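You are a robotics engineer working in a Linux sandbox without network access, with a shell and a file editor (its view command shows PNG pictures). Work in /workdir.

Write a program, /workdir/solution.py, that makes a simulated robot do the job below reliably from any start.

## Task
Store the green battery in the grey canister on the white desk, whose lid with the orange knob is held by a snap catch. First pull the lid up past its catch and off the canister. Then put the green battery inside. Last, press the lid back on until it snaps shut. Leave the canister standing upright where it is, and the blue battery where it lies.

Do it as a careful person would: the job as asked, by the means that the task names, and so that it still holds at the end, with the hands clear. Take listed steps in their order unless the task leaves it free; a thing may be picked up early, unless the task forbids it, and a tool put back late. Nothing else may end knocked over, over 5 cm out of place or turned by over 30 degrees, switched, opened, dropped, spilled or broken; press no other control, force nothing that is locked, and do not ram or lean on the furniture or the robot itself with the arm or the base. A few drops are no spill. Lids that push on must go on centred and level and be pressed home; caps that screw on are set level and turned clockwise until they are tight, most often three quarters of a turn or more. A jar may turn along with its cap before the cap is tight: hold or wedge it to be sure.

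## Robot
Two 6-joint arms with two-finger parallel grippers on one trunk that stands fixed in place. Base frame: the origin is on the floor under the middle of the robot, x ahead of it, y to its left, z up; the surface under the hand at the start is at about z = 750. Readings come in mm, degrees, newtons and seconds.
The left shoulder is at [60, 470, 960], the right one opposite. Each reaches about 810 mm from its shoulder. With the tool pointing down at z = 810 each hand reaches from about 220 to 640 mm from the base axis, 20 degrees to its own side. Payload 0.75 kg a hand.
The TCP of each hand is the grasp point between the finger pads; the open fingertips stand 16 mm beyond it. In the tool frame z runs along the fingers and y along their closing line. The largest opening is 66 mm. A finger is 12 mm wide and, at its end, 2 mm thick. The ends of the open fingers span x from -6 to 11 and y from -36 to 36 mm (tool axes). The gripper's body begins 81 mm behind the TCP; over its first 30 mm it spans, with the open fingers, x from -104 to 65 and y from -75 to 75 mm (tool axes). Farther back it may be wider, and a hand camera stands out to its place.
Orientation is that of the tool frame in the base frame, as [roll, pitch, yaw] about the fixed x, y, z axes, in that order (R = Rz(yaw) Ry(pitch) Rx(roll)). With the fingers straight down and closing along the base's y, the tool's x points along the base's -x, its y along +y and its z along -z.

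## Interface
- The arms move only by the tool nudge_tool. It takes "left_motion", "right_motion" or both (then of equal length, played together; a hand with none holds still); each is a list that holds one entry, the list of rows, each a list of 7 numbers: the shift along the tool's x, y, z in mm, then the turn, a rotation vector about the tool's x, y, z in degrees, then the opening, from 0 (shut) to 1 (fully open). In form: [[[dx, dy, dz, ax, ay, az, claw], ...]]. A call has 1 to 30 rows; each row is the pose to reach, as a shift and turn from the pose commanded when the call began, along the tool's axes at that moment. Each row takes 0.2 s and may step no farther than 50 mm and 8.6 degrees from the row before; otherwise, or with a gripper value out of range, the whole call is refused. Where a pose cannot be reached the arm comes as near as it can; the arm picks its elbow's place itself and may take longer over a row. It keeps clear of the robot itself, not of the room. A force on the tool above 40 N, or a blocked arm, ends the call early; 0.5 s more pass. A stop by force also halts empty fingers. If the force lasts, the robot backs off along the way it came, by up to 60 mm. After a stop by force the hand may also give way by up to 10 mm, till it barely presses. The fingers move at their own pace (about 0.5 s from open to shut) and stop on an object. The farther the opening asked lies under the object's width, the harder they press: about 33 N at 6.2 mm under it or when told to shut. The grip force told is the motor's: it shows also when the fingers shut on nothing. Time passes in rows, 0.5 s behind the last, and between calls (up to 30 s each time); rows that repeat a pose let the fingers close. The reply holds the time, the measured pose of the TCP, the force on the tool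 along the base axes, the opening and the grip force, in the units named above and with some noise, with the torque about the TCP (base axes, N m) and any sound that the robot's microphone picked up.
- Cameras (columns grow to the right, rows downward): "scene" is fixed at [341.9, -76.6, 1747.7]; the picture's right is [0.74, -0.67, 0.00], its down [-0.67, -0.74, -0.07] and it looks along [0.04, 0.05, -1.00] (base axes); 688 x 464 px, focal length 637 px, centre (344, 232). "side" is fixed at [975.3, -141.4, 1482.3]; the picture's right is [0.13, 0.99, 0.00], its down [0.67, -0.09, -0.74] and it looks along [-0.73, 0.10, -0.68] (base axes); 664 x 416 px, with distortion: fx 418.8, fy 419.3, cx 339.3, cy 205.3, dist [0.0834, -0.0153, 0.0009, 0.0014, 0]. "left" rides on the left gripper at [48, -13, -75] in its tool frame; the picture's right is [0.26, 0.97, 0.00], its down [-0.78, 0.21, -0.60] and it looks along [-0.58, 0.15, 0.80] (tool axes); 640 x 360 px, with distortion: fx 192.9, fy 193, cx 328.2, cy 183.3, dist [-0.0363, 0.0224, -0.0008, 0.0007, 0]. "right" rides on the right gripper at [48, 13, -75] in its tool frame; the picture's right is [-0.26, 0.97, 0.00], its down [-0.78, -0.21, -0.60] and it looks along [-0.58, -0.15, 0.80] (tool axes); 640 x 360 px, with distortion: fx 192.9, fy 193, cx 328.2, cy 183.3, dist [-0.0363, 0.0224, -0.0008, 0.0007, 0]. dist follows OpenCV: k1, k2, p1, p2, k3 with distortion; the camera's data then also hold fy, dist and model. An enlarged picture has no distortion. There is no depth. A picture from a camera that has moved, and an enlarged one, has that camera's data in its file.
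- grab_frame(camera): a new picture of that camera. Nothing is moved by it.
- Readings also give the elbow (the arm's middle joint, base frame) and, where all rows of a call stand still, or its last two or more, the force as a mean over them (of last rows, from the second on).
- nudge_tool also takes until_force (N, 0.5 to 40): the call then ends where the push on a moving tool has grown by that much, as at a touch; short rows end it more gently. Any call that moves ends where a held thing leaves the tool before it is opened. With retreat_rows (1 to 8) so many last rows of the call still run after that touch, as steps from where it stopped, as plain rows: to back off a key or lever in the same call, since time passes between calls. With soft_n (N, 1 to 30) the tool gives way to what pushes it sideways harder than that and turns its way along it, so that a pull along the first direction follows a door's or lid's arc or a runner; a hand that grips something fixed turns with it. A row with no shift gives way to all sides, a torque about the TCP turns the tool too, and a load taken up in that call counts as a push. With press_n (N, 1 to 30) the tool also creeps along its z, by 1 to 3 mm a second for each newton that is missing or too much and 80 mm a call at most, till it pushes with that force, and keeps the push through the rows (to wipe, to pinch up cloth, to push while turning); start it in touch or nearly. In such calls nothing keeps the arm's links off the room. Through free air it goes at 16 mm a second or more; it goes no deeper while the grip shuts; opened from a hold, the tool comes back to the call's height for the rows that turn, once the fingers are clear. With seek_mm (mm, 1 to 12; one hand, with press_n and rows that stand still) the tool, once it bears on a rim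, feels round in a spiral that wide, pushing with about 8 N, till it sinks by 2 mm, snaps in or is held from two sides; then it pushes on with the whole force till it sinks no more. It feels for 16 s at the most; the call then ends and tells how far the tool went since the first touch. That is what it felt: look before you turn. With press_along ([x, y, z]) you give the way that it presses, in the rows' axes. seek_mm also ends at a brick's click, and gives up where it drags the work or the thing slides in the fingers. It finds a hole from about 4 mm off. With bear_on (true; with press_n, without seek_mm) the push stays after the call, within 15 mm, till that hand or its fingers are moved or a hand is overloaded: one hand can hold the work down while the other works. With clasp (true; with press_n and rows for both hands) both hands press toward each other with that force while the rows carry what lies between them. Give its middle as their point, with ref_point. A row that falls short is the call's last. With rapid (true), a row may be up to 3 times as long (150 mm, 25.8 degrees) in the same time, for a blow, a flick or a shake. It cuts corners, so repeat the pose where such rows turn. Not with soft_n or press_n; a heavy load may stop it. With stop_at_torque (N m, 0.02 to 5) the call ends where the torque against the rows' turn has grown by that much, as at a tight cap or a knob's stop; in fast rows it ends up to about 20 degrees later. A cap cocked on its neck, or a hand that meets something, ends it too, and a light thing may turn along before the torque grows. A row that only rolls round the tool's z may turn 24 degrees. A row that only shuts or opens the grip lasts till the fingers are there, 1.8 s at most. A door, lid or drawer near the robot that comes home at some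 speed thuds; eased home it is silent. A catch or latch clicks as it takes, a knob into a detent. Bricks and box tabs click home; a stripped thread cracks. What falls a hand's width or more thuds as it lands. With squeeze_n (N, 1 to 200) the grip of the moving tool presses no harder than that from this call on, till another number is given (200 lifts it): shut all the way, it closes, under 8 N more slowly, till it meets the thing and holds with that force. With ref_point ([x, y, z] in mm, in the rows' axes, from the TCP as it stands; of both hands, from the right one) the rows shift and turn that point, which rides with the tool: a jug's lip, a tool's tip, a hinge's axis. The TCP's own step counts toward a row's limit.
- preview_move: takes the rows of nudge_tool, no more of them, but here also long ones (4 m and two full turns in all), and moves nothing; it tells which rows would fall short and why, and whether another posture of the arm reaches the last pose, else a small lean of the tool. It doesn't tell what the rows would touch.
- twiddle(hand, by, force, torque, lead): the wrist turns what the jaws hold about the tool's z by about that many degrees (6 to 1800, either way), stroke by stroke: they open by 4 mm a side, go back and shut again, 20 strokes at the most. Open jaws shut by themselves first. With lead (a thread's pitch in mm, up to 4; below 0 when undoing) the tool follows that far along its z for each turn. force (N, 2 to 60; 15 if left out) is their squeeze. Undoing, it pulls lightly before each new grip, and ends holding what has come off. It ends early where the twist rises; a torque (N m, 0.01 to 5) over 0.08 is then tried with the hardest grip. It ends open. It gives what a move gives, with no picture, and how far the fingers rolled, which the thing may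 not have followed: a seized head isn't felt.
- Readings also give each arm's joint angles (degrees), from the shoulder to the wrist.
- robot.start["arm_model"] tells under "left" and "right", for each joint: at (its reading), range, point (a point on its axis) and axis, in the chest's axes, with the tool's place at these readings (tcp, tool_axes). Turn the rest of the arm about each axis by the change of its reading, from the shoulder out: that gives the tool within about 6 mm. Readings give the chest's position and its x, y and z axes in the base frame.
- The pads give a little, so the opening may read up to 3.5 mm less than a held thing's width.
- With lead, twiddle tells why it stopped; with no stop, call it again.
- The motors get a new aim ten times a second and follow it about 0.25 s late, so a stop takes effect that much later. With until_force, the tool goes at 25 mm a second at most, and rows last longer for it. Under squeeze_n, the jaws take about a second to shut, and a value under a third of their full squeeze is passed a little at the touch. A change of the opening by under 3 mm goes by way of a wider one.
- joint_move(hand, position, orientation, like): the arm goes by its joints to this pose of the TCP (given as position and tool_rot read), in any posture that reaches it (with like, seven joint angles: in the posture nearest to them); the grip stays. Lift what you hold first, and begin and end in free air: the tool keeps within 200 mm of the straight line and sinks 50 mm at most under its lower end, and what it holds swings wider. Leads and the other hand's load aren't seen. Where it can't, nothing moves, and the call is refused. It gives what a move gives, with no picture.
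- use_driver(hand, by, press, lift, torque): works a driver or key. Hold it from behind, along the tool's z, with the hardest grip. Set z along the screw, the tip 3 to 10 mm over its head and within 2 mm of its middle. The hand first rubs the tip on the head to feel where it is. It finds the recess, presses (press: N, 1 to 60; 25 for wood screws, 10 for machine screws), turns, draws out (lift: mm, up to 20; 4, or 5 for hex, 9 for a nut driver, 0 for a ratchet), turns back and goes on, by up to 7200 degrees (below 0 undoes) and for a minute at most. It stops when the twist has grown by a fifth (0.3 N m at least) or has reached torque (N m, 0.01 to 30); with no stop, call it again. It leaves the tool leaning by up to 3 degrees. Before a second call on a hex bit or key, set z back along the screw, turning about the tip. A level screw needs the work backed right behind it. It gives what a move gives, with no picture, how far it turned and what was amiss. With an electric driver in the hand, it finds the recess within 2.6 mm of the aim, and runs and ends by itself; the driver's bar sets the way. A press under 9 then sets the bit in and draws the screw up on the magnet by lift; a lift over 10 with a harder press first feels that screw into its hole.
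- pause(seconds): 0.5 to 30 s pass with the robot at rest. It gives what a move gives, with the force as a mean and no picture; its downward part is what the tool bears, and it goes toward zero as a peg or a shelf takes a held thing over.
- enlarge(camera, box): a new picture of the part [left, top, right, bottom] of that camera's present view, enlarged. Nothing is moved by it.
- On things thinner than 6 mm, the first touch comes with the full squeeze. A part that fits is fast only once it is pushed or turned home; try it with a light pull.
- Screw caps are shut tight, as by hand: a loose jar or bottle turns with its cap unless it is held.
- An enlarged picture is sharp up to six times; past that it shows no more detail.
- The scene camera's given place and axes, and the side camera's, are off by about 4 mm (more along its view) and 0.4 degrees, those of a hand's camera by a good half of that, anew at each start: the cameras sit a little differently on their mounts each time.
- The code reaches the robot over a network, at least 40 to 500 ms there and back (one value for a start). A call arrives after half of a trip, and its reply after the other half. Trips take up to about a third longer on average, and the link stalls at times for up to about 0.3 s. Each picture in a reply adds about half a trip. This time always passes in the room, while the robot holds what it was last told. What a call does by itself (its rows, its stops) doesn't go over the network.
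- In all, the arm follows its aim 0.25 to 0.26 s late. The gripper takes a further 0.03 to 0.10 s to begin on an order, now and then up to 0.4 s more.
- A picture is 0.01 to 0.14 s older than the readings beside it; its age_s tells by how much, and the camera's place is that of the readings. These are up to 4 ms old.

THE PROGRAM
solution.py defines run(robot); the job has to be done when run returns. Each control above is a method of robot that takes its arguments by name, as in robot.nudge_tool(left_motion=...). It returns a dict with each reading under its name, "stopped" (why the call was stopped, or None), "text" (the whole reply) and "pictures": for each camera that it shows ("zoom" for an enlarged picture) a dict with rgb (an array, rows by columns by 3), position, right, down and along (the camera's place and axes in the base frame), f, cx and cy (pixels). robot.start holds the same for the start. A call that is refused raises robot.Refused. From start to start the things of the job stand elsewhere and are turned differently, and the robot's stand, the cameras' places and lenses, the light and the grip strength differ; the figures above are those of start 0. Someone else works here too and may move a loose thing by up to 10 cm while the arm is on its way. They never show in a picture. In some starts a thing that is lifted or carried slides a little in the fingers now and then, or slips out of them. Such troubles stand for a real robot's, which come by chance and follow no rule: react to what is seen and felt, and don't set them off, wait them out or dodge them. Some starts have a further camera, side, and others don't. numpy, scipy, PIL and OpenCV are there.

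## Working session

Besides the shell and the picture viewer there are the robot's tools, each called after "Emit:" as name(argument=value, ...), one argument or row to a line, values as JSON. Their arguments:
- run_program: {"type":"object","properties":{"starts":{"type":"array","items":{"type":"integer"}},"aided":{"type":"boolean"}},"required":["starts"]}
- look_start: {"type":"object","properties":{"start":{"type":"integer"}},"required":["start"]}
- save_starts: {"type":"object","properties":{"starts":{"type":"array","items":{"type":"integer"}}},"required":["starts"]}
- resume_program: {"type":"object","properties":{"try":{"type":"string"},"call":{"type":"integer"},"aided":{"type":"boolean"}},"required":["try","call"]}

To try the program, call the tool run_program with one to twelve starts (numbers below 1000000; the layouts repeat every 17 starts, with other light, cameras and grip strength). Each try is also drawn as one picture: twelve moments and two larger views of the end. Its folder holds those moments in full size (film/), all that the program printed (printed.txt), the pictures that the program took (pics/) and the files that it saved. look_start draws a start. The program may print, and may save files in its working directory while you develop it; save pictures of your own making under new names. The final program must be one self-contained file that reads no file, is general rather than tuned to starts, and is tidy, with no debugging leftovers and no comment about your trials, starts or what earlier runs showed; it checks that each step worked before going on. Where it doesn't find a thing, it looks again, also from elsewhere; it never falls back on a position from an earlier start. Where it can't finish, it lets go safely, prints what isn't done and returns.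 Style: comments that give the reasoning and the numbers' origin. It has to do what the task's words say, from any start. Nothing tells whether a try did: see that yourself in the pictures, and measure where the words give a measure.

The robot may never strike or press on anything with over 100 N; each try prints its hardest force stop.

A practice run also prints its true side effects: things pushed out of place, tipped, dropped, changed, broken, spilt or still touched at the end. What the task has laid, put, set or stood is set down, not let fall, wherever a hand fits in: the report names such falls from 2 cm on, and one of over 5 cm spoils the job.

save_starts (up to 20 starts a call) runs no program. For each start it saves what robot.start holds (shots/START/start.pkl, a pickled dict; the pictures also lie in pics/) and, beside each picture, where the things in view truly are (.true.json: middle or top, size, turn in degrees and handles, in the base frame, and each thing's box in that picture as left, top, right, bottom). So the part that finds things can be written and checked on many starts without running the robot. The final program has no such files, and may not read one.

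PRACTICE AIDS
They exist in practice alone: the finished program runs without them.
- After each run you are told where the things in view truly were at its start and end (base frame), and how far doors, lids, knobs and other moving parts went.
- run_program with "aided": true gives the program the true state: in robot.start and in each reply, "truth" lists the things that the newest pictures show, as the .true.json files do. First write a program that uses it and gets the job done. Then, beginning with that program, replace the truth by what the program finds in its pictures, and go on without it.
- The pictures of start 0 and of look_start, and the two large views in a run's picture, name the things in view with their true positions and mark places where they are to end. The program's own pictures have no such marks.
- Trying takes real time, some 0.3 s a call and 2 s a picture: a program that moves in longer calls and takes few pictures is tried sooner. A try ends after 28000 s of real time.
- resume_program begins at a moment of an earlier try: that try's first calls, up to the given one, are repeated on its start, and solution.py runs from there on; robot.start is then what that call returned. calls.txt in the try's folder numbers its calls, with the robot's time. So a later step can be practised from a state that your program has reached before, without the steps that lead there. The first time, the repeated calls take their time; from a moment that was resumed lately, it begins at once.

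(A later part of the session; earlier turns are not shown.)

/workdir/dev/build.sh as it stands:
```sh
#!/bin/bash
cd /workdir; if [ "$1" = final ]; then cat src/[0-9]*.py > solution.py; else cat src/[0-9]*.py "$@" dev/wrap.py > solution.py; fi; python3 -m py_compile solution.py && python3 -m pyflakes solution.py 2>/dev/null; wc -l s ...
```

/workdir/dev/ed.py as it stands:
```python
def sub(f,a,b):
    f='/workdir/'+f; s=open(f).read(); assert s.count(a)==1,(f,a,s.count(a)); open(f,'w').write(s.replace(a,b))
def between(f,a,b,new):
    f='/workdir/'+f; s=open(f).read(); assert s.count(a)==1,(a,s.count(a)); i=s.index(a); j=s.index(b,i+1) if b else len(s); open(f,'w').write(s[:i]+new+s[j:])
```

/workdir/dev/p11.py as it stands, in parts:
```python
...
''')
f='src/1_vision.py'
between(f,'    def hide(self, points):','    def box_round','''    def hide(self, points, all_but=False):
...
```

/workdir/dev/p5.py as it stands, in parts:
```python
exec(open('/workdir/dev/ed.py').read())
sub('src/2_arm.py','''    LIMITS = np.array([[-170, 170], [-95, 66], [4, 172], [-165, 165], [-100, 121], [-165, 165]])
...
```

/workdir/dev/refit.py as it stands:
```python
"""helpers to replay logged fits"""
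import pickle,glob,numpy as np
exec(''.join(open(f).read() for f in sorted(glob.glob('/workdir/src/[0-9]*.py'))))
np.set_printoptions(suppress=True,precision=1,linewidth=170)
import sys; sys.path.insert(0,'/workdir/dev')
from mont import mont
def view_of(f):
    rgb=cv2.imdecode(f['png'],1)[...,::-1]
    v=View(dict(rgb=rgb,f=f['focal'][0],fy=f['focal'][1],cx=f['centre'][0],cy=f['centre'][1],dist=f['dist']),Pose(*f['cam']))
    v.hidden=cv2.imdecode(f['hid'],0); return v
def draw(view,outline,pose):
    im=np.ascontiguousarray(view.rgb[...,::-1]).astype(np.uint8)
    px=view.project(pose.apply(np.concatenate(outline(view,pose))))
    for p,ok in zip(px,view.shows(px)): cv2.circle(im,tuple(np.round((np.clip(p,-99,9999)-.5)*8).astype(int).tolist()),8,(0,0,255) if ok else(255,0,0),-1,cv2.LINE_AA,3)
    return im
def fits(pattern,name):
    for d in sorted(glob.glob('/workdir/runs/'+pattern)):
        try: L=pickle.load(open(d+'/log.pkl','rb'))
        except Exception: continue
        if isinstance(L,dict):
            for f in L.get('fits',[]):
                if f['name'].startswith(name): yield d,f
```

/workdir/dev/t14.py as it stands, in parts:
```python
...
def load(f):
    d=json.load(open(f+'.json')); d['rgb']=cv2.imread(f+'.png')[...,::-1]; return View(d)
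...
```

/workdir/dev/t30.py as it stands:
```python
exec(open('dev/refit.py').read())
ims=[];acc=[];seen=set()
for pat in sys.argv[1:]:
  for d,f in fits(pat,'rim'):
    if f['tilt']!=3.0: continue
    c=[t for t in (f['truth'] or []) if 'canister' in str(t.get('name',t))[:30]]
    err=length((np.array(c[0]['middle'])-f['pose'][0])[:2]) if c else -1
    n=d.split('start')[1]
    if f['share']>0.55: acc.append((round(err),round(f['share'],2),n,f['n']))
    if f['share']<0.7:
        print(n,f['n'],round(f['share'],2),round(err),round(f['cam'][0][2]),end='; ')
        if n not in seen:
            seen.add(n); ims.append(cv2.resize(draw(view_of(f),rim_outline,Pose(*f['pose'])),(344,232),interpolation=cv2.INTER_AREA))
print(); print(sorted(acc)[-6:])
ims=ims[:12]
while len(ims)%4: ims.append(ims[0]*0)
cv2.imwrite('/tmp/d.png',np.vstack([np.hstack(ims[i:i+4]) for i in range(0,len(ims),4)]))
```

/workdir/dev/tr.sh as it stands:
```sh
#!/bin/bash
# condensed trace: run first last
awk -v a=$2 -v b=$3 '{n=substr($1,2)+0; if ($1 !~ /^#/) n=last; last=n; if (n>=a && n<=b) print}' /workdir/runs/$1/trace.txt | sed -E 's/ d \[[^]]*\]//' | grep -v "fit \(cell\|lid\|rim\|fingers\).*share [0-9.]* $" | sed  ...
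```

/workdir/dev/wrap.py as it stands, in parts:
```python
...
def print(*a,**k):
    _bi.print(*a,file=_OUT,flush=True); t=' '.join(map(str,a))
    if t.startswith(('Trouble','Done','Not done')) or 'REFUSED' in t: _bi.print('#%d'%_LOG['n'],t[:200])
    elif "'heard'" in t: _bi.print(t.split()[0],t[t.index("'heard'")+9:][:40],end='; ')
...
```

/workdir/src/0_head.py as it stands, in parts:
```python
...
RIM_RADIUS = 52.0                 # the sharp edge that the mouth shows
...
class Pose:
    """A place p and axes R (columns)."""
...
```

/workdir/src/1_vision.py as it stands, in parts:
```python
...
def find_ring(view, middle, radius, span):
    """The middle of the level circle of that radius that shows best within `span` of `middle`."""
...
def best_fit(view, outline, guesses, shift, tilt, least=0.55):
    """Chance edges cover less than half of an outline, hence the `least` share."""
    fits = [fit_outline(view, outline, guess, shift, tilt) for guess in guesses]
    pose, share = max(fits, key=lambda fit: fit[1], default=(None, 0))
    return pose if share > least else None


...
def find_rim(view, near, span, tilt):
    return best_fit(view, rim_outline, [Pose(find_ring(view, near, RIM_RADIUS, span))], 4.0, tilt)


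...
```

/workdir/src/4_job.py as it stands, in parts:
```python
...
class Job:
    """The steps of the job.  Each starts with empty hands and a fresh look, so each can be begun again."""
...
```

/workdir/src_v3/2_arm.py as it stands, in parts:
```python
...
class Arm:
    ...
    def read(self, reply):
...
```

View /tmp/d.png

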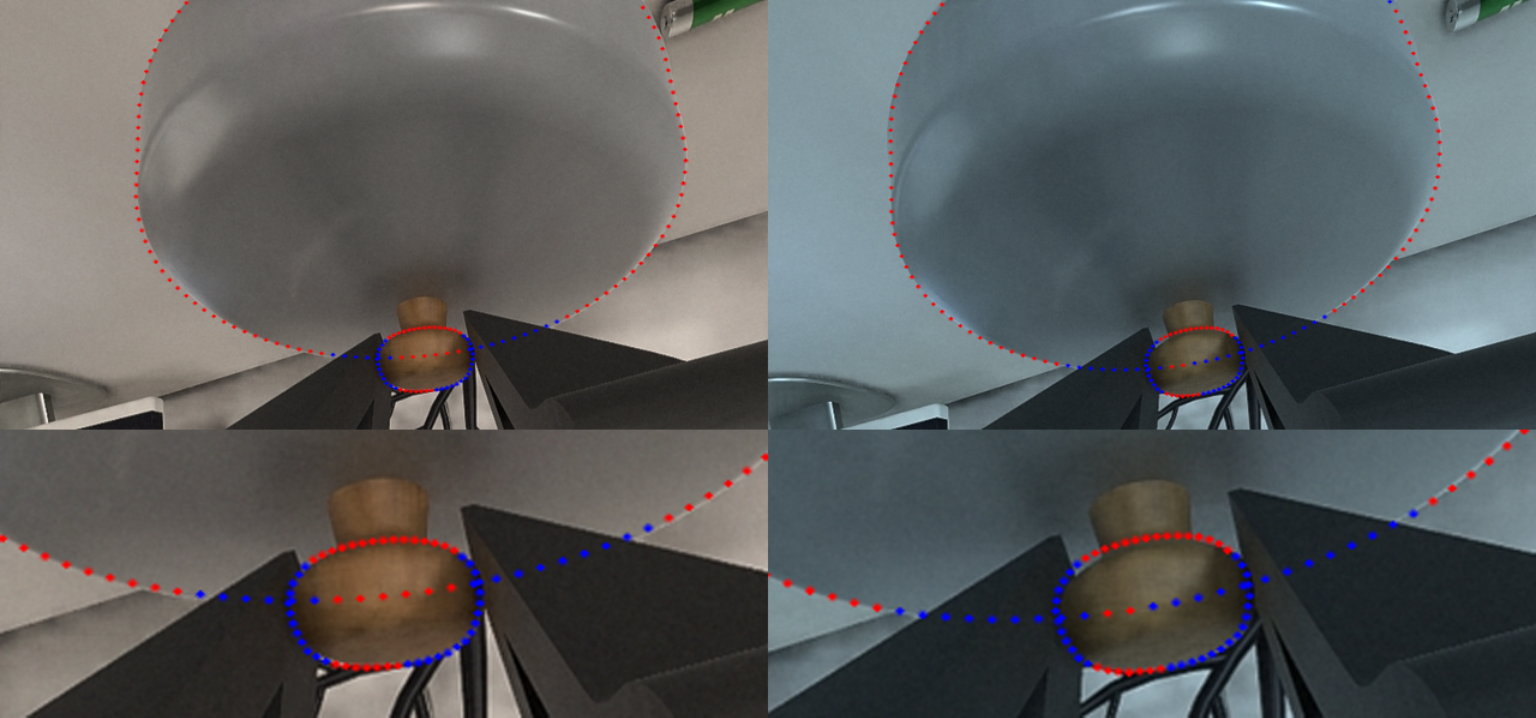

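```bash
cd /workdir && python -c "
import json;print(json.load(open('shots/0/pics/000_scene.true.json')))" | cut -c1-300; sed -i "s/c\[0\]\['middle'\]/next(v for k,v in c[0].items() if k.startswith(('mid','cent','pos')))/" dev/t30.py; python dev/t30.py '03[0-9]_*' '04[0-9]_*'
```

```text
{'time_s': 0.0, 'things': [{'name': 'canister', 'centre': [433.0, -62.0, 817.0], 'size': [106.0, 106.0, 135.0], 'yaw': -67.0, 'tilt': 0, 'foot_top_z': [750.0, 885.0], 'box': [348, 236, 379, 261]}, {'name': 'aa battery', 'centre': [592.0, -67.0, 757.0], 'size': [50.0, 14.0, 15.0], 'yaw': -172.0, 'til
114 48 0.36 6 1751; 114 76 0.39 7 1751; 114 115 0.39 8 1751; 119 50 0.41 27 2081; 119 88 0.39 27 2081; 120 50 0.4 17 1744; 123 47 0.34 10 1746; 123 83 0.42 11 1746; 123 112 0.25 11 1746; 123 150 0.44 10 1746; 123 187 0.41 11 1746; 123 50 0.39 10 1746; 123 85 0.33 10 1746; 123 124 0.38 10 1746; 123 151 0.31 10 1746; 130 50 0.44 10 1727; 130 51 0.62 5 1349; 130 52 0.62 4 1349; 130 87 0.47 11 1727; 130 88 0.66 5 1349; 130 89 0.64 4 1349; 139 119 0.49 6 1877; 139 154 0.47 8 1877; 139 189 0.5 7 1877; 139 224 0.46 7 1877; 139 259 0.49 6 1877; 139 294 0.5 7 1877; 154 50 0.42 11 1750; 154 91 0.35 10 1750; 700007 201 0.46 23 1686; 226021 48 0.46 18 1707; 226021 85 0.42 18 1707; 226021 99 0.38 17 1707; 226021 113 0.46 17 1707; 226021 127 0.39 18 1707; 226021 141 0.44 17 1707; 226021 155 0.47 17 1707; 226021 169 0.43 17 1707; 226021 183 0.47 17 1707; 300039 47 0.43 15 1720; 300039 83 0.41 15 1720; 300090 48 0.33 19 1703; 300090 87 0.38 17 1703; 300158 47 0.46 17 1722; 300158 84 0.46 18 1722; 226021 49 0.39 17 1707; 226021 85 0.41 17 1707; 432178 51 0.41 11 1728; 432178 88 0.41 18 1728; 432178 125 0.45 11 1728; 438417 48 0.41 5 1722; 438417 86 0.4 13 1722; 438417 129 0.39 13 1722; 465237 48 0.42 18 1698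; 465237 92 0.47 11 1698; 465237 132 0.46 9 1698; 472887 51 0.34 13 1694; 472887 75 0.49 11 1694; 472887 120 0.41 11 1694; 472887 164 0.36 11 1694; 
[(15, 0.99, '120', 73), (15, 1.0, '119', 52), (15, 1.0, '120', 72), (16, 1.0, '119', 90), (18, 1.0, '119', 51), (18, 1.0, '119', 89)]
```

View /tmp/d.png

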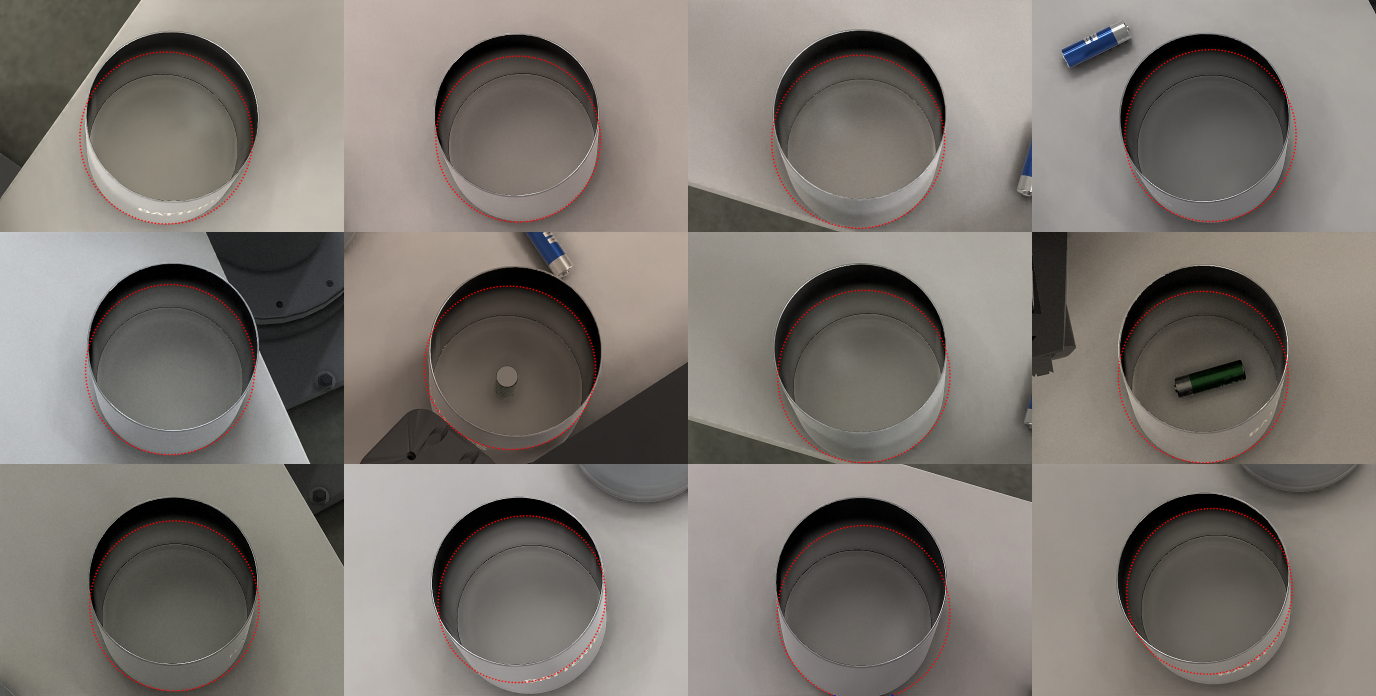

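```bash
cd /workdir && python - <<'E'
exec(open('/workdir/dev/ed.py').read())
sub('src/1_vision.py','''    return best_fit(view, rim_outline, [Pose(find_ring(view, near, RIM_RADIUS, span))], 4.0, tilt)
''','''    """The canister's rim.  The shadow inside it makes a ring too, so the expected place is tried as well."""
    return best_fit(view, rim_outline, [Pose(find_ring(view, near, RIM_RADIUS, span)), Pose(near)], 4.0, tilt)
''')
E
cat > dev/x_noside.py <<'E'
_ji=Job.__init__
def _ji2(s,r):
    _ji(s,r); s.cameras=s.cameras[:1]
Job.__init__=_ji2
E
dev/build.sh dev/x_noside.py; awk 'length>120' src/*.py; python -c "
a=[510001+3001*k for k in range(34)]; print([(n,n%17) for n in a])"
```

```text
1617 solution.py
[(510001, 1), (513002, 10), (516003, 2), (519004, 11), (522005, 3), (525006, 12), (528007, 4), (531008, 13), (534009, 5), (537010, 14), (540011, 6), (543012, 15), (546013, 7), (549014, 16), (552015, 8), (555016, 0), (558017, 9), (561018, 1), (564019, 10), (567020, 2), (570021, 11), (573022, 3), (576023, 12), (579024, 4), (582025, 13), (585026, 5), (588027, 14), (591028, 6), (594029, 15), (597030, 7), (600031, 16), (603032, 8), (606033, 0), (609034, 9)]
```

Emit:
run_program(
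  starts=[465237,130,510001,513002,516003,519004,522005,525006,528007,531008,534009,537010],
  aided=true,
)

```text
start 465237: the program ran to its end; ended at 376 s after 206 calls; force stops 0; side effects: none; picture: runs/045_start465237/film.png
truly, at the start (base frame, mm): canister middle [327.0, -106.0, 817.0], turned 113.0 degrees; aa battery middle [452.0, -33.0, 757.0], turned -112.0 degrees; lid middle [327.0, -106.0, 893.0], turned 113.0 degrees; aa battery middle [258.0, -244.0, 757.0], turned -45.0 degrees
truly, at the end (base frame, mm): canister middle [330.0, -103.0, 817.0], turned 112.0 degrees; aa battery middle [330.0, -100.0, 761.0], turned 59.0 degrees; lid middle [330.0, -103.0, 893.0], turned 113.0 degrees; aa battery middle [258.0, -244.0, 757.0], turned -45.0 degrees
truly, parts that move: ctrl key slides from 0 (shut) to 2 (open) mm: -0 at the start, -0 to -0 on the way, -0 at the end; shift key slides from 0 (shut) to 2 (open) mm: -0 at the start, -0 to -0 on the way, -0 at the end; caps key slides from 0 (shut) to 2 (open) mm: -0 at the start, -0 to -0 on the way, -0 at the end
#24 'pop'}; #78 Trouble: the battery has slid in the fingers.
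#197 'snap'}; #206 Done: the green battery is in the canister and the lid has snapped shut.

start 130: the program ran to its end; ended at 176 s after 125 calls; force stops 0; side effects: none; picture: runs/045_start130/film.png
truly, at the start (base frame, mm): canister middle [333.0, 5.0, 817.0], turned -14.0 degrees; aa battery middle [496.0, -79.0, 757.0], turned -124.0 degrees; lid middle [333.0, 5.0, 893.0], turned -14.0 degrees; aa battery middle [293.0, -209.0, 757.0], turned -45.0 degrees
truly, at the end (base frame, mm): canister middle [335.0, 8.0, 817.0], turned -13.0 degrees; aa battery middle [335.0, 2.0, 761.0], turned -111.0 degrees; aa battery middle [293.0, -209.0, 757.0], turned -45.0 degrees; lid middle [335.0, 8.0, 893.0], turned -14.0 degrees
truly, parts that move: ctrl key slides from 0 (shut) to 2 (open) mm: -0 at the start, -0 to -0 on the way, -0 at the end; shift key slides from 0 (shut) to 2 (open) mm: -0 at the start, -0 to -0 on the way, -0 at the end; alt key slides from 0 (shut) to 2 (open) mm: -0 at the start, -0 to -0 on the way, -0 at the end; esc key slides from 0 (shut) to 2 (open) mm: -0 at the start, -0 to -0 on the way, -0 at the end
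#22 'pop'}; #116 'snap'}; #125 Done: the green battery is in the canister and the lid has snapped shut.

start 510001: the program ran to its end; ended at 216 s after 133 calls; force stops 0; side effects: none; picture: runs/045_start510001/film.png
truly, at the start (base frame, mm): canister middle [294.0, -88.0, 817.0], turned 63.0 degrees; aa battery middle [521.0, 36.0, 757.0], turned -81.0 degrees; lid middle [294.0, -88.0, 893.0], turned 63.0 degrees; aa battery middle [231.0, -192.0, 757.0], turned -45.0 degrees
truly, at the end (base frame, mm): canister middle [295.0, -85.0, 817.0], turned 63.0 degrees; aa battery middle [290.0, -82.0, 761.0], turned -122.0 degrees; lid middle [295.0, -85.0, 893.0], turned 63.0 degrees; aa battery middle [231.0, -192.0, 757.0], turned -45.0 degrees
#23 'pop'}; #124 'snap'}; #133 Done: the green battery is in the canister and the lid has snapped shut.

start 513002: the program ran to its end; ended at 205 s after 124 calls; force stops 0; side effects: none; picture: runs/045_start513002/film.png
truly, at the start (base frame, mm): canister middle [261.0, -76.0, 817.0], turned -109.0 degrees; aa battery middle [494.0, 74.0, 757.0], turned 52.0 degrees; lid middle [261.0, -76.0, 893.0], turned -109.0 degrees; aa battery middle [211.0, -171.0, 757.0], turned -45.0 degrees
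truly, at the end (base frame, mm): canister middle [263.0, -71.0, 817.0], turned -110.0 degrees; aa battery middle [263.0, -69.0, 761.0], turned 60.0 degrees; lid middle [263.0, -71.0, 893.0], turned -109.0 degrees; aa battery middle [211.0, -171.0, 757.0], turned -45.0 degrees
#21 'pop'}; #115 'snap'}; #124 Done: the green battery is in the canister and the lid has snapped shut.

start 516003: the program ran to its end; ended at 178 s after 130 calls; force stops 0; side effects: none; picture: runs/045_start516003/film.png
truly, at the start (base frame, mm): canister middle [296.0, -7.0, 817.0], turned -35.0 degrees; aa battery middle [587.0, -41.0, 757.0], turned 15.0 degrees; lid middle [296.0, -7.0, 893.0], turned -35.0 degrees; aa battery middle [246.0, -207.0, 757.0], turned -45.0 degrees
truly, at the end (base frame, mm): canister middle [298.0, -7.0, 817.0], turned -35.0 degrees; aa battery middle [298.0, -5.0, 761.0], turned 63.0 degrees; aa battery middle [246.0, -207.0, 757.0], turned -45.0 degrees; lid middle [298.0, -7.0, 892.0], turned -35.0 degrees
#21 'pop'}; #121 'snap'}; #130 Done: the green battery is in the canister and the lid has snapped shut.

start 519004: the program ran to its end; ended at 205 s after 132 calls; force stops 0; side effects: none; picture: runs/045_start519004/film.png
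truly, at the start (base frame, mm): canister middle [333.0, 5.0, 817.0], turned -14.0 degrees; aa battery middle [496.0, -79.0, 757.0], turned -124.0 degrees; lid middle [333.0, 5.0, 893.0], turned -14.0 degrees; aa battery middle [293.0, -209.0, 757.0], turned -45.0 degrees
truly, at the end (base frame, mm): canister middle [334.0, 5.0, 817.0], turned -15.0 degrees; aa battery middle [337.0, 6.0, 761.0], turned -111.0 degrees; aa battery middle [293.0, -209.0, 757.0], turned -45.0 degrees; lid middle [334.0, 5.0, 893.0], turned -14.0 degrees
truly, parts that move: ctrl key slides from 0 (shut) to 2 (open) mm: -0 at the start, -0 to -0 on the way, -0 at the end; shift key slides from 0 (shut) to 2 (open) mm: -0 at the start, -0 to -0 on the way, -0 at the end; caps key slides from 0 (shut) to 2 (open) mm: -0 at the start, -0 to -0 on the way, -0 at the end; alt key slides from 0 (shut) to 2 (open) mm: -0 at the start, -0 to -0 on the way, -0 at the end; letter a key slides from 0 (shut) to 2 (open) mm: -0 at the start, -0 to -0 on the way, -0 at the end; letter z key slides from 0 (shut) to 2 (open) mm: -0 at the start, -0 to -0 on the way, -0 at the end; letter s key slides from 0 (shut) to 2 (open) mm: -0 at the start, -0 to -0 on the way, -0 at the end; letter x key slides from 0 (shut) to 2 (open) mm: -0 at the start, -0 to -0 on the way, -0 at the end
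#24 'pop'}; #123 'snap'}; #132 Done: the green battery is in the canister and the lid has snapped shut.

start 522005: the program ran to its end; ended at 177 s after 129 calls; force stops 0; side effects: none; picture: runs/045_start522005/film.png
truly, at the start (base frame, mm): canister middle [236.0, 65.0, 817.0], turned -177.0 degrees; aa battery middle [308.0, 289.0, 757.0], turned 76.0 degrees; lid middle [236.0, 65.0, 893.0], turned -177.0 degrees
truly, at the end (base frame, mm): canister middle [237.0, 64.0, 817.0], turned -177.0 degrees; aa battery middle [234.0, 75.0, 761.0], turned 112.0 degrees; lid middle [237.0, 64.0, 893.0], turned -177.0 degrees
truly, parts that move: ctrl key slides from 0 (shut) to 2 (open) mm: -0 at the start, -0 to -0 on the way, -0 at the end; caps key slides from 0 (shut) to 2 (open) mm: -0 at the start, -0 to -0 on the way, -0 at the end; shift key slides from 0 (shut) to 2 (open) mm: -0 at the start, -0 to -0 on the way, -0 at the end; tab key slides from 0 (shut) to 2 (open) mm: -0 at the start, -0 to -0 on the way, -0 at the end; esc key slides from 0 (shut) to 2 (open) mm: -0 at the start, -0 to -0 on the way, -0 at the end; one key slides from 0 (shut) to 2 (open) mm: -0 at the start, -0 to -0 on the way, -0 at the end; letter q key slides from 0 (shut) to 2 (open) mm: -0 at the start, -0 to -0 on the way, -0 at the end; letter a key slides from 0 (shut) to 2 (open) mm: -0 at the start, -0 to -0 on the way, -0 at the end
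#22 'pop'}; #120 'snap'}; #129 Done: the green battery is in the canister and the lid has snapped shut.

start 525006: the program ran to its end; ended at 168 s after 126 calls; force stops 0; side effects: none; picture: runs/045_start525006/film.png
truly, at the start (base frame, mm): canister middle [337.0, 0.0, 817.0], turned 5.0 degrees; aa battery middle [547.0, 20.0, 757.0], turned -176.0 degrees; lid middle [337.0, 0.0, 893.0], turned 5.0 degrees; aa battery middle [333.0, -169.0, 757.0], turned -45.0 degrees
truly, at the end (base frame, mm): canister middle [338.0, 3.0, 817.0], turned 5.0 degrees; aa battery middle [336.0, 6.0, 761.0], turned 118.0 degrees; lid middle [338.0, 3.0, 893.0], turned 5.0 degrees; aa battery middle [333.0, -169.0, 757.0], turned -45.0 degrees
truly, parts that move: ctrl key slides from 0 (shut) to 2 (open) mm: -0 at the start, -0 to -0 on the way, -0 at the end; esc key slides from 0 (shut) to 2 (open) mm: -0 at the start, -0 to -0 on the way, -0 at the end; caps key slides from 0 (shut) to 2 (open) mm: -0 at the start, -0 to -0 on the way, -0 at the end; tab key slides from 0 (shut) to 2 (open) mm: -0 at the start, -0 to -0 on the way, -0 at the end; shift key slides from 0 (shut) to 2 (open) mm: -0 at the start, -0 to -0 on the way, -0 at the end; one key slides from 0 (shut) to 2 (open) mm: -0 at the start, -0 to -0 on the way, -0 at the end; letter q key slides from 0 (shut) to 2 (open) mm: -0 at the start, -0 to -0 on the way, -0 at the end; letter a key slides from 0 (shut) to 2 (open) mm: -0 at the start, -0 to -0 on the way, -0 at the end
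#21 'pop'}; #117 'snap'}; #126 Done: the green battery is in the canister and the lid has snapped shut.

start 528007: the program ran to its end; ended at 498 s after 329 calls; force stops 0; side effects: battery on the floor; picture: runs/045_start528007/film.png
truly, at the start (base frame, mm): canister middle [383.0, -63.0, 817.0], turned 46.0 degrees; aa battery middle [562.0, 39.0, 757.0], turned -162.0 degrees; lid middle [383.0, -63.0, 893.0], turned 46.0 degrees; aa battery middle [337.0, -165.0, 757.0], turned -45.0 degrees
truly, at the end (base frame, mm): canister middle [382.0, -64.0, 817.0], turned 46.0 degrees; aa battery middle [252.0, -4.0, 7.0], turned -107.0 degrees; aa battery middle [337.0, -165.0, 757.0], turned -45.0 degrees
truly, parts that move: ctrl key slides from 0 (shut) to 2 (open) mm: -0 at the start, -0 to -0 on the way, -0 at the end; shift key slides from 0 (shut) to 2 (open) mm: -0 at the start, -0 to -0 on the way, -0 at the end; caps key slides from 0 (shut) to 2 (open) mm: -0 at the start, -0 to -0 on the way, -0 at the end; tab key slides from 0 (shut) to 2 (open) mm: -0 at the start, -0 to -0 on the way, -0 at the end; esc key slides from 0 (shut) to 2 (open) mm: -0 at the start, -0 to -0 on the way, -0 at the end; alt key slides from 0 (shut) to 2 (open) mm: -0 at the start, -0 to -0 on the way, -0 at the end; one key slides from 0 (shut) to 2 (open) mm: -0 at the start, -0 to -0 on the way, -0 at the end; letter a key slides from 0 (shut) to 2 (open) mm: -0 at the start, -0 to -0 on the way, -0 at the end
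#21 'pop'}; #95 'thud'}; #96 'thud'}; #96 Trouble: the right arm's move ended early: the battery slipped out of the fingers.
#126 Trouble: the hand camera does not show the green battery.
#159 Trouble: no camera shows the green battery.
#191 Trouble: no camera shows the green battery.
#223 Trouble: no camera shows the green battery.
#258 Trouble: the hand camera does not show the green battery.
#295 Trouble: the hand camera does not show the green battery.
#328 Trouble: no camera shows the green battery.
#329 Not done: the green battery is not in the canister; the lid is not snapped back on.

start 531008: the program ran to its end; ended at 242 s after 133 calls; force stops 0; side effects: none; picture: runs/045_start531008/film.png
truly, at the start (base frame, mm): canister middle [328.0, -89.0, 817.0], turned 129.0 degrees; aa battery middle [518.0, -49.0, 757.0], turned 111.0 degrees; lid middle [328.0, -89.0, 893.0], turned 129.0 degrees; aa battery middle [328.0, -246.0, 757.0], turned -45.0 degrees
truly, at the end (base frame, mm): canister middle [331.0, -86.0, 817.0], turned 129.0 degrees; aa battery middle [319.0, -103.0, 761.0], turned 57.0 degrees; lid middle [331.0, -86.0, 893.0], turned 129.0 degrees; aa battery middle [328.0, -246.0, 757.0], turned -45.0 degrees
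truly, parts that move: ctrl key slides from 0 (shut) to 2 (open) mm: -0 at the start, -0 to -0 on the way, -0 at the end; shift key slides from 0 (shut) to 2 (open) mm: -0 at the start, -0 to -0 on the way, -0 at the end; caps key slides from 0 (shut) to 2 (open) mm: -0 at the start, -0 to -0 on the way, -0 at the end; tab key slides from 0 (shut) to 2 (open) mm: -0 at the start, -0 to -0 on the way, -0 at the end; esc key slides from 0 (shut) to 2 (open) mm: -0 at the start, -0 to -0 on the way, -0 at the end; letter a key slides from 0 (shut) to 2 (open) mm: -0 at the start, -0 to -0 on the way, -0 at the end; one key slides from 0 (shut) to 2 (open) mm: -0 at the start, -0 to -0 on the way, -0 at the end; letter q key slides from 0 (shut) to 2 (open) mm: -0 at the start, -0 to -0 on the way, -0 at the end
#22 'pop'}; #124 'snap'}; #133 Done: the green battery is in the canister and the lid has snapped shut.

start 534009: the program ran to its end; ended at 166 s after 125 calls; force stops 0; side effects: none; picture: runs/045_start534009/film.png
truly, at the start (base frame, mm): canister middle [327.0, -132.0, 817.0], turned 21.0 degrees; aa battery middle [531.0, -57.0, 757.0], turned -14.0 degrees; lid middle [327.0, -132.0, 893.0], turned 21.0 degrees; aa battery middle [353.0, -313.0, 757.0], turned -45.0 degrees
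truly, at the end (base frame, mm): canister middle [326.0, -128.0, 817.0], turned 22.0 degrees; aa battery middle [310.0, -129.0, 761.0], turned 59.0 degrees; lid middle [326.0, -127.0, 892.0], turned 22.0 degrees; aa battery middle [353.0, -313.0, 757.0], turned -45.0 degrees
truly, parts that move: ctrl key slides from 0 (shut) to 2 (open) mm: -0 at the start, -0 to -0 on the way, -0 at the end; shift key slides from 0 (shut) to 2 (open) mm: -0 at the start, -0 to -0 on the way, -0 at the end; caps key slides from 0 (shut) to 2 (open) mm: -0 at the start, -0 to -0 on the way, -0 at the end; tab key slides from 0 (shut) to 2 (open) mm: -0 at the start, -0 to -0 on the way, -0 at the end; esc key slides from 0 (shut) to 2 (open) mm: -0 at the start, -0 to -0 on the way, -0 at the end; alt key slides from 0 (shut) to 2 (open) mm: -0 at the start, -0 to -0 on the way, -0 at the end; letter a key slides from 0 (shut) to 2 (open) mm: -0 at the start, -0 to -0 on the way, -0 at the end; one key slides from 0 (shut) to 2 (open) mm: -0 at the start, -0 to -0 on the way, -0 at the end
#22 'pop'}; #116 'snap'}; #125 Done: the green battery is in the canister and the lid has snapped shut.

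start 537010: the program ran to its end; ended at 189 s after 130 calls; force stops 0; side effects: none; picture: runs/045_start537010/film.png
truly, at the start (base frame, mm): canister middle [313.0, -38.0, 817.0], turned 88.0 degrees; aa battery middle [525.0, -17.0, 757.0], turned 67.0 degrees; lid middle [313.0, -38.0, 893.0], turned 88.0 degrees; aa battery middle [233.0, -264.0, 757.0], turned -45.0 degrees
truly, at the end (base frame, mm): canister middle [313.0, -39.0, 817.0], turned 87.0 degrees; aa battery middle [313.0, -40.0, 761.0], turned 56.0 degrees; aa battery middle [233.0, -264.0, 757.0], turned -45.0 degrees; lid middle [313.0, -39.0, 893.0], turned 88.0 degrees
truly, parts that move: ctrl key slides from 0 (shut) to 2 (open) mm: -0 at the start, -0 to -0 on the way, -0 at the end; alt key slides from 0 (shut) to 2 (open) mm: -0 at the start, -0 to -0 on the way, -0 at the end; caps key slides from 0 (shut) to 2 (open) mm: -0 at the start, -0 to -0 on the way, -0 at the end; tab key slides from 0 (shut) to 2 (open) mm: -0 at the start, -0 to -0 on the way, -0 at the end; esc key slides from 0 (shut) to 2 (open) mm: -0 at the start, -0 to -0 on the way, -0 at the end
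#24 'pop'}; #121 'snap'}; #130 Done: the green battery is in the canister and the lid has snapped shut.
```

```bash
cd /workdir && dev/tr.sh 045_start528007 48 128 | grep -v "can \[" | cut -c1-150; cat dev/mv.py; python dev/mv.py 045_start528007 92 97
```

```text
#48 t54 << choose_grip left -74 40 fall inf slant 90 [557.1  35.8 757. ] [-34.  60.  58. -43.  38.  69.]
#53 t64 << level [561.   39.7 754.1] skew [-1.2 -0.1  1. ]
#53 t64 << choose_grip left -76 40 fall inf slant 90 [561.   39.7 754.1] [-33.  62.  55. -43.  42.  70.]
#54 settle True rounds 0 [-0.4 -0.3  1.8] -> [-0.4 -0.3  1.8] [-0.  -0.2 -0.2] q [-33.  59.  56. -42.  43.  68.]
#55 t67 << level [561.6  36.8 751.6] skew [-1.3 -0.1  1.1]
#56 settle True rounds 0 [0.4 0.9 1.2] -> [0.4 0.9 1.2] [ 0.1  0.  -0.2] q [-33.  62.  54. -42.  42.  69.]
#60 touch [ 2.5 -0.8  3.5] F [-9.6  5.8  0.2] lag,Fz [(1.8, 5.7), (1.2, 7.2), (4.0, 9.7), (6.2, 9.3), (8.6, 11.2)]
#61 grip left (0,) -> 49.0
#62 t76 >> lay_cell_down left
#64 settle True rounds 0 [-1.   0.4 -0.1] -> [-1.   0.4 -0.1] [0.3 0.4 0. ] q [-35.  40.  96. -66.  19.  85.]
#72 touch [ 1.9 -1.7  1.9] F [-4.4  1.9 -0.2] lag,Fz [(-0.1, 7.7), (-0.1, 8.0), (2.3, 8.7), (4.6, 8.9), (7.0, 10.4)]
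#73 grip left (63,) -> 63.1
#73 t91 << set_down [481.5  92.4 755.5]
#80 t99 << choose_grip right 19 48 fall 41.0 slant -10 [480.6  90.2 757. ] [ 61.  65.  50. -47.  35.  72.]
#84 t112 << level [493.6  78.7 753.4] skew [ 3.5 -3.4 -0.1]
#84 t112 << choose_grip right 20 44 fall 39.0 slant 0 [493.6  78.7 753.4] [ 58.  65.  48. -37.  37.  61.]
#85 settle True rounds 0 [-1.1  0.5  1.9] -> [-1.1  0.5  1.9] [ 0.1 -0.   0.1] q [ 58.  62.  50. -35.  38.  60.]
#86 t115 << level [497.5  79.2 751.1] skew [ 3.6 -0.4 -0. ]
#88 settle True rounds 1 [1.5 0.8 4. ] -> [ 0.7 -0.   0.7] [ 0.5 -0.1 -0.1] q [ 58.  64.  51. -43.  34.  67.]
#91 touch [0.7 1.7 3.8] F [-3.4 -6.8 -0.1] lag,Fz [(1.9, 5.9), (3.9, 4.3), (0.6, 4.6), (4.0, 9.7), (6.3, 11.6)]
#92 grip right (0,) -> 12.9
#94 t123 << depth_of 6.8
#94 t123 >> lower_cell_in right
#95 nudge_tool {'stopped': 'stopped in row 10 (right hand): the held thing left the tool; the commanded pose is now the measured one', 'heard': 'thud'
#96 joint_move {'heard': 'thud'}
Trouble: the right arm's move ended early: the battery slipped out of the fingers.
#96 t127 >> free_hands
#97 t129 >> store_cell
#105 t137 << cell_inside False
#109 t145 << level [380.4 -68.5 885.4] skew [ 2.6 -1.4 -0. ]
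#111 t147 << level [381.3 -68.8 884.9] skew [ 2.7 -1.4 -0. ]
#112 t147 << cell_inside False
#124 t170 << choose_grip left -120 44 fall 58.0 slant -10 [241.9 147.3 757. ] [-36.  31. 126. -71.  47. 145.]
Trouble: the hand camera does not show the green battery.
#126 t177 >> free_hands
#127 t180 >> store_cell
import pickle,sys,numpy as np
np.set_printoptions(suppress=True,precision=1,linewidth=170)
L=pickle.load(open(f'/workdir/runs/{sys.argv[1]}/log.pkl','rb'))
for m in L['moves']:
    if int(sys.argv[2])<=m['n']<=int(sys.argv[3]): print(m['n'],m['side'][0],m['rows'],'p',m['p'],'p-aim',m['p']-m['pa'],'F',m['F'],'w',m['w'],'trim',m['trim'][:3].round(2),'q',m['qm'].round())
92 r 2 p [482.5  75.4 765. ] p-aim [-0.4  0.2  0. ] F [-3.2 -6.8  1. ] w 12.9 trim [0. 0. 0.] q [ 58.  65.  50. -42.  34.  66.]
93 r 7 p [481.3  73.  794.2] p-aim [-0.9 -0.6 -7. ] F [ 15.6  26.  -10.8] w 12.9 trim [0. 0. 0.] q [ 58.  61.  52. -40.  36.  63.]
96 r 26 p [491.7  61.5 922.7] p-aim [-0.8  1.1 -1.7] F [ 0.9 -0.9 -3.6] w 0.0 trim [0. 0. 0.] q [ 57.  48.  52. -34.  43.  55.]
97 r 9 p [492.   60.8 959.2] p-aim [ 0.3 -0.7 -8.5] F [-0.8 -2.1 -8.8] w 0.0 trim [0. 0. 0.] q [ 57.  47.  47. -30.  49.  50.]
```

View /workdir/runs/045_start528007/film.png

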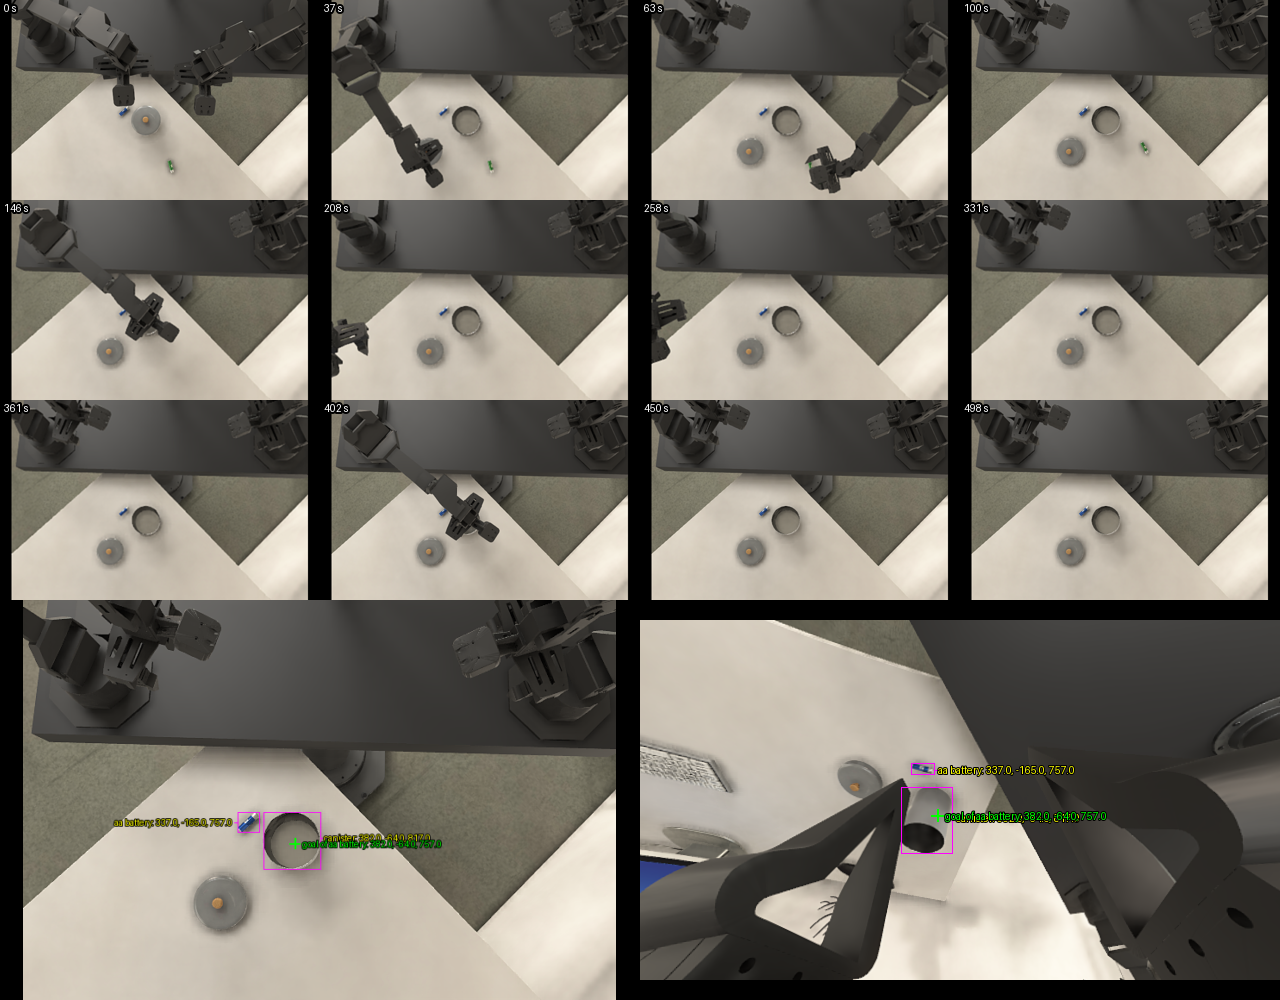

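```bash
cd /workdir && dev/build.sh final && rm -rf src_v4 && cp -r src src_v4 && awk 'length>120' solution.py | wc -l && diff <(cat src_v2/[0-9]*.py) solution.py | grep '^>' | cut -c3- | sed -n 1,48p
```

```text
1529 solution.py
0
import contextlib
def best_fit(view, outline, guesses, shift, tilt, least=0.55):
    """Chance edges cover less than half of an outline, hence the `least` share."""
    return pose if share > least else None
    """The canister's rim.  The shadow inside it makes a ring too, so the expected place is tried as well."""
    return best_fit(view, rim_outline, [Pose(find_ring(view, near, RIM_RADIUS, span)), Pose(near)], 4.0, tilt)
        return self.within_edges(labels == 1 + np.bincount(labels[near], minlength=2)[1:].argmax(), view)

    def within_edges(self, area, view):
        """Cut the area off along its long straight borders: against a white wall the desk's edge may fade out."""
        contours = cv2.findContours(area.astype(np.uint8), cv2.RETR_LIST, cv2.CHAIN_APPROX_NONE)[0]
        for contour in contours:
            columns, rows = cv2.approxPolyDP(contour, 2.0, True)[:, 0].T
            corners = self.points[rows, columns]
            for a, b in zip(corners, np.roll(corners, -1, axis=0)):
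                outward = unit(np.cross(UP, b - a))
                seen = view.shows(view.project((a + b) / 2 + outward * 16))   # or the border is only the view's
                if length(b - a) > 150 and seen and all((place - a) @ outward < 0 for place in self.places):
                    area = area & ((self.points - a) @ outward < 2 * self.CELL)
        return area
        The map is surest near the things, so only the ground there counts.
    def rule_out(self, place):
        self.room = np.minimum(self.room, self.room_in(length((self.points - place)[..., :2]) > LID_RADIUS))

def lid_slack(arm, places):
    """The reach that the arm has to spare at that lean, with the lid as high as it is carried."""
    lean = lid_lean(arm, places)
    return min(arm.slack(knob_grip(arm, at_height(place, RIM_Z + 40), lean)) for place in places)


            stations += filter(arm.allows, [arm.solve(lift, end) for lift in lifts if arm.slack(lift) > EASY_SLACK])
            return [(q, 0.01 * np.abs(q - end).max() + nearness(end, q)) for q in stations]
    def lid_spot(self, arms):
        """An arm and a free spot for the lid, if any: near the canister and out of the way to the green battery."""
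        best = np.inf, None
        for arm, (spot, room) in itertools.product(arms, self.desk.spots(LID_RADIUS + 14)):
            lean, slack = lid_lean(arm, [self.can, spot]), lid_slack(arm, [self.can, spot])
            if slack > LEAST_SLACK and apart > 15:
                cost += short_of(slack, EASY_SLACK) + 0.15 * short_of(room, 110) + 0.2 * short_of(apart, 60)
                best = min(best, (cost, (arm, spot)), key=lambda choice: choice[0])
        return best[1]
        if arm.slack(goal) < LEAST_SLACK or not arm.allows(arm.solve(goal), 1.5):
    def set_down(self, arm, goal, opening):
        """A place that does not take the load is struck off the map."""
        try:
            return arm.set_down(goal, opening)
        finally:
            if arm.cargo:
```

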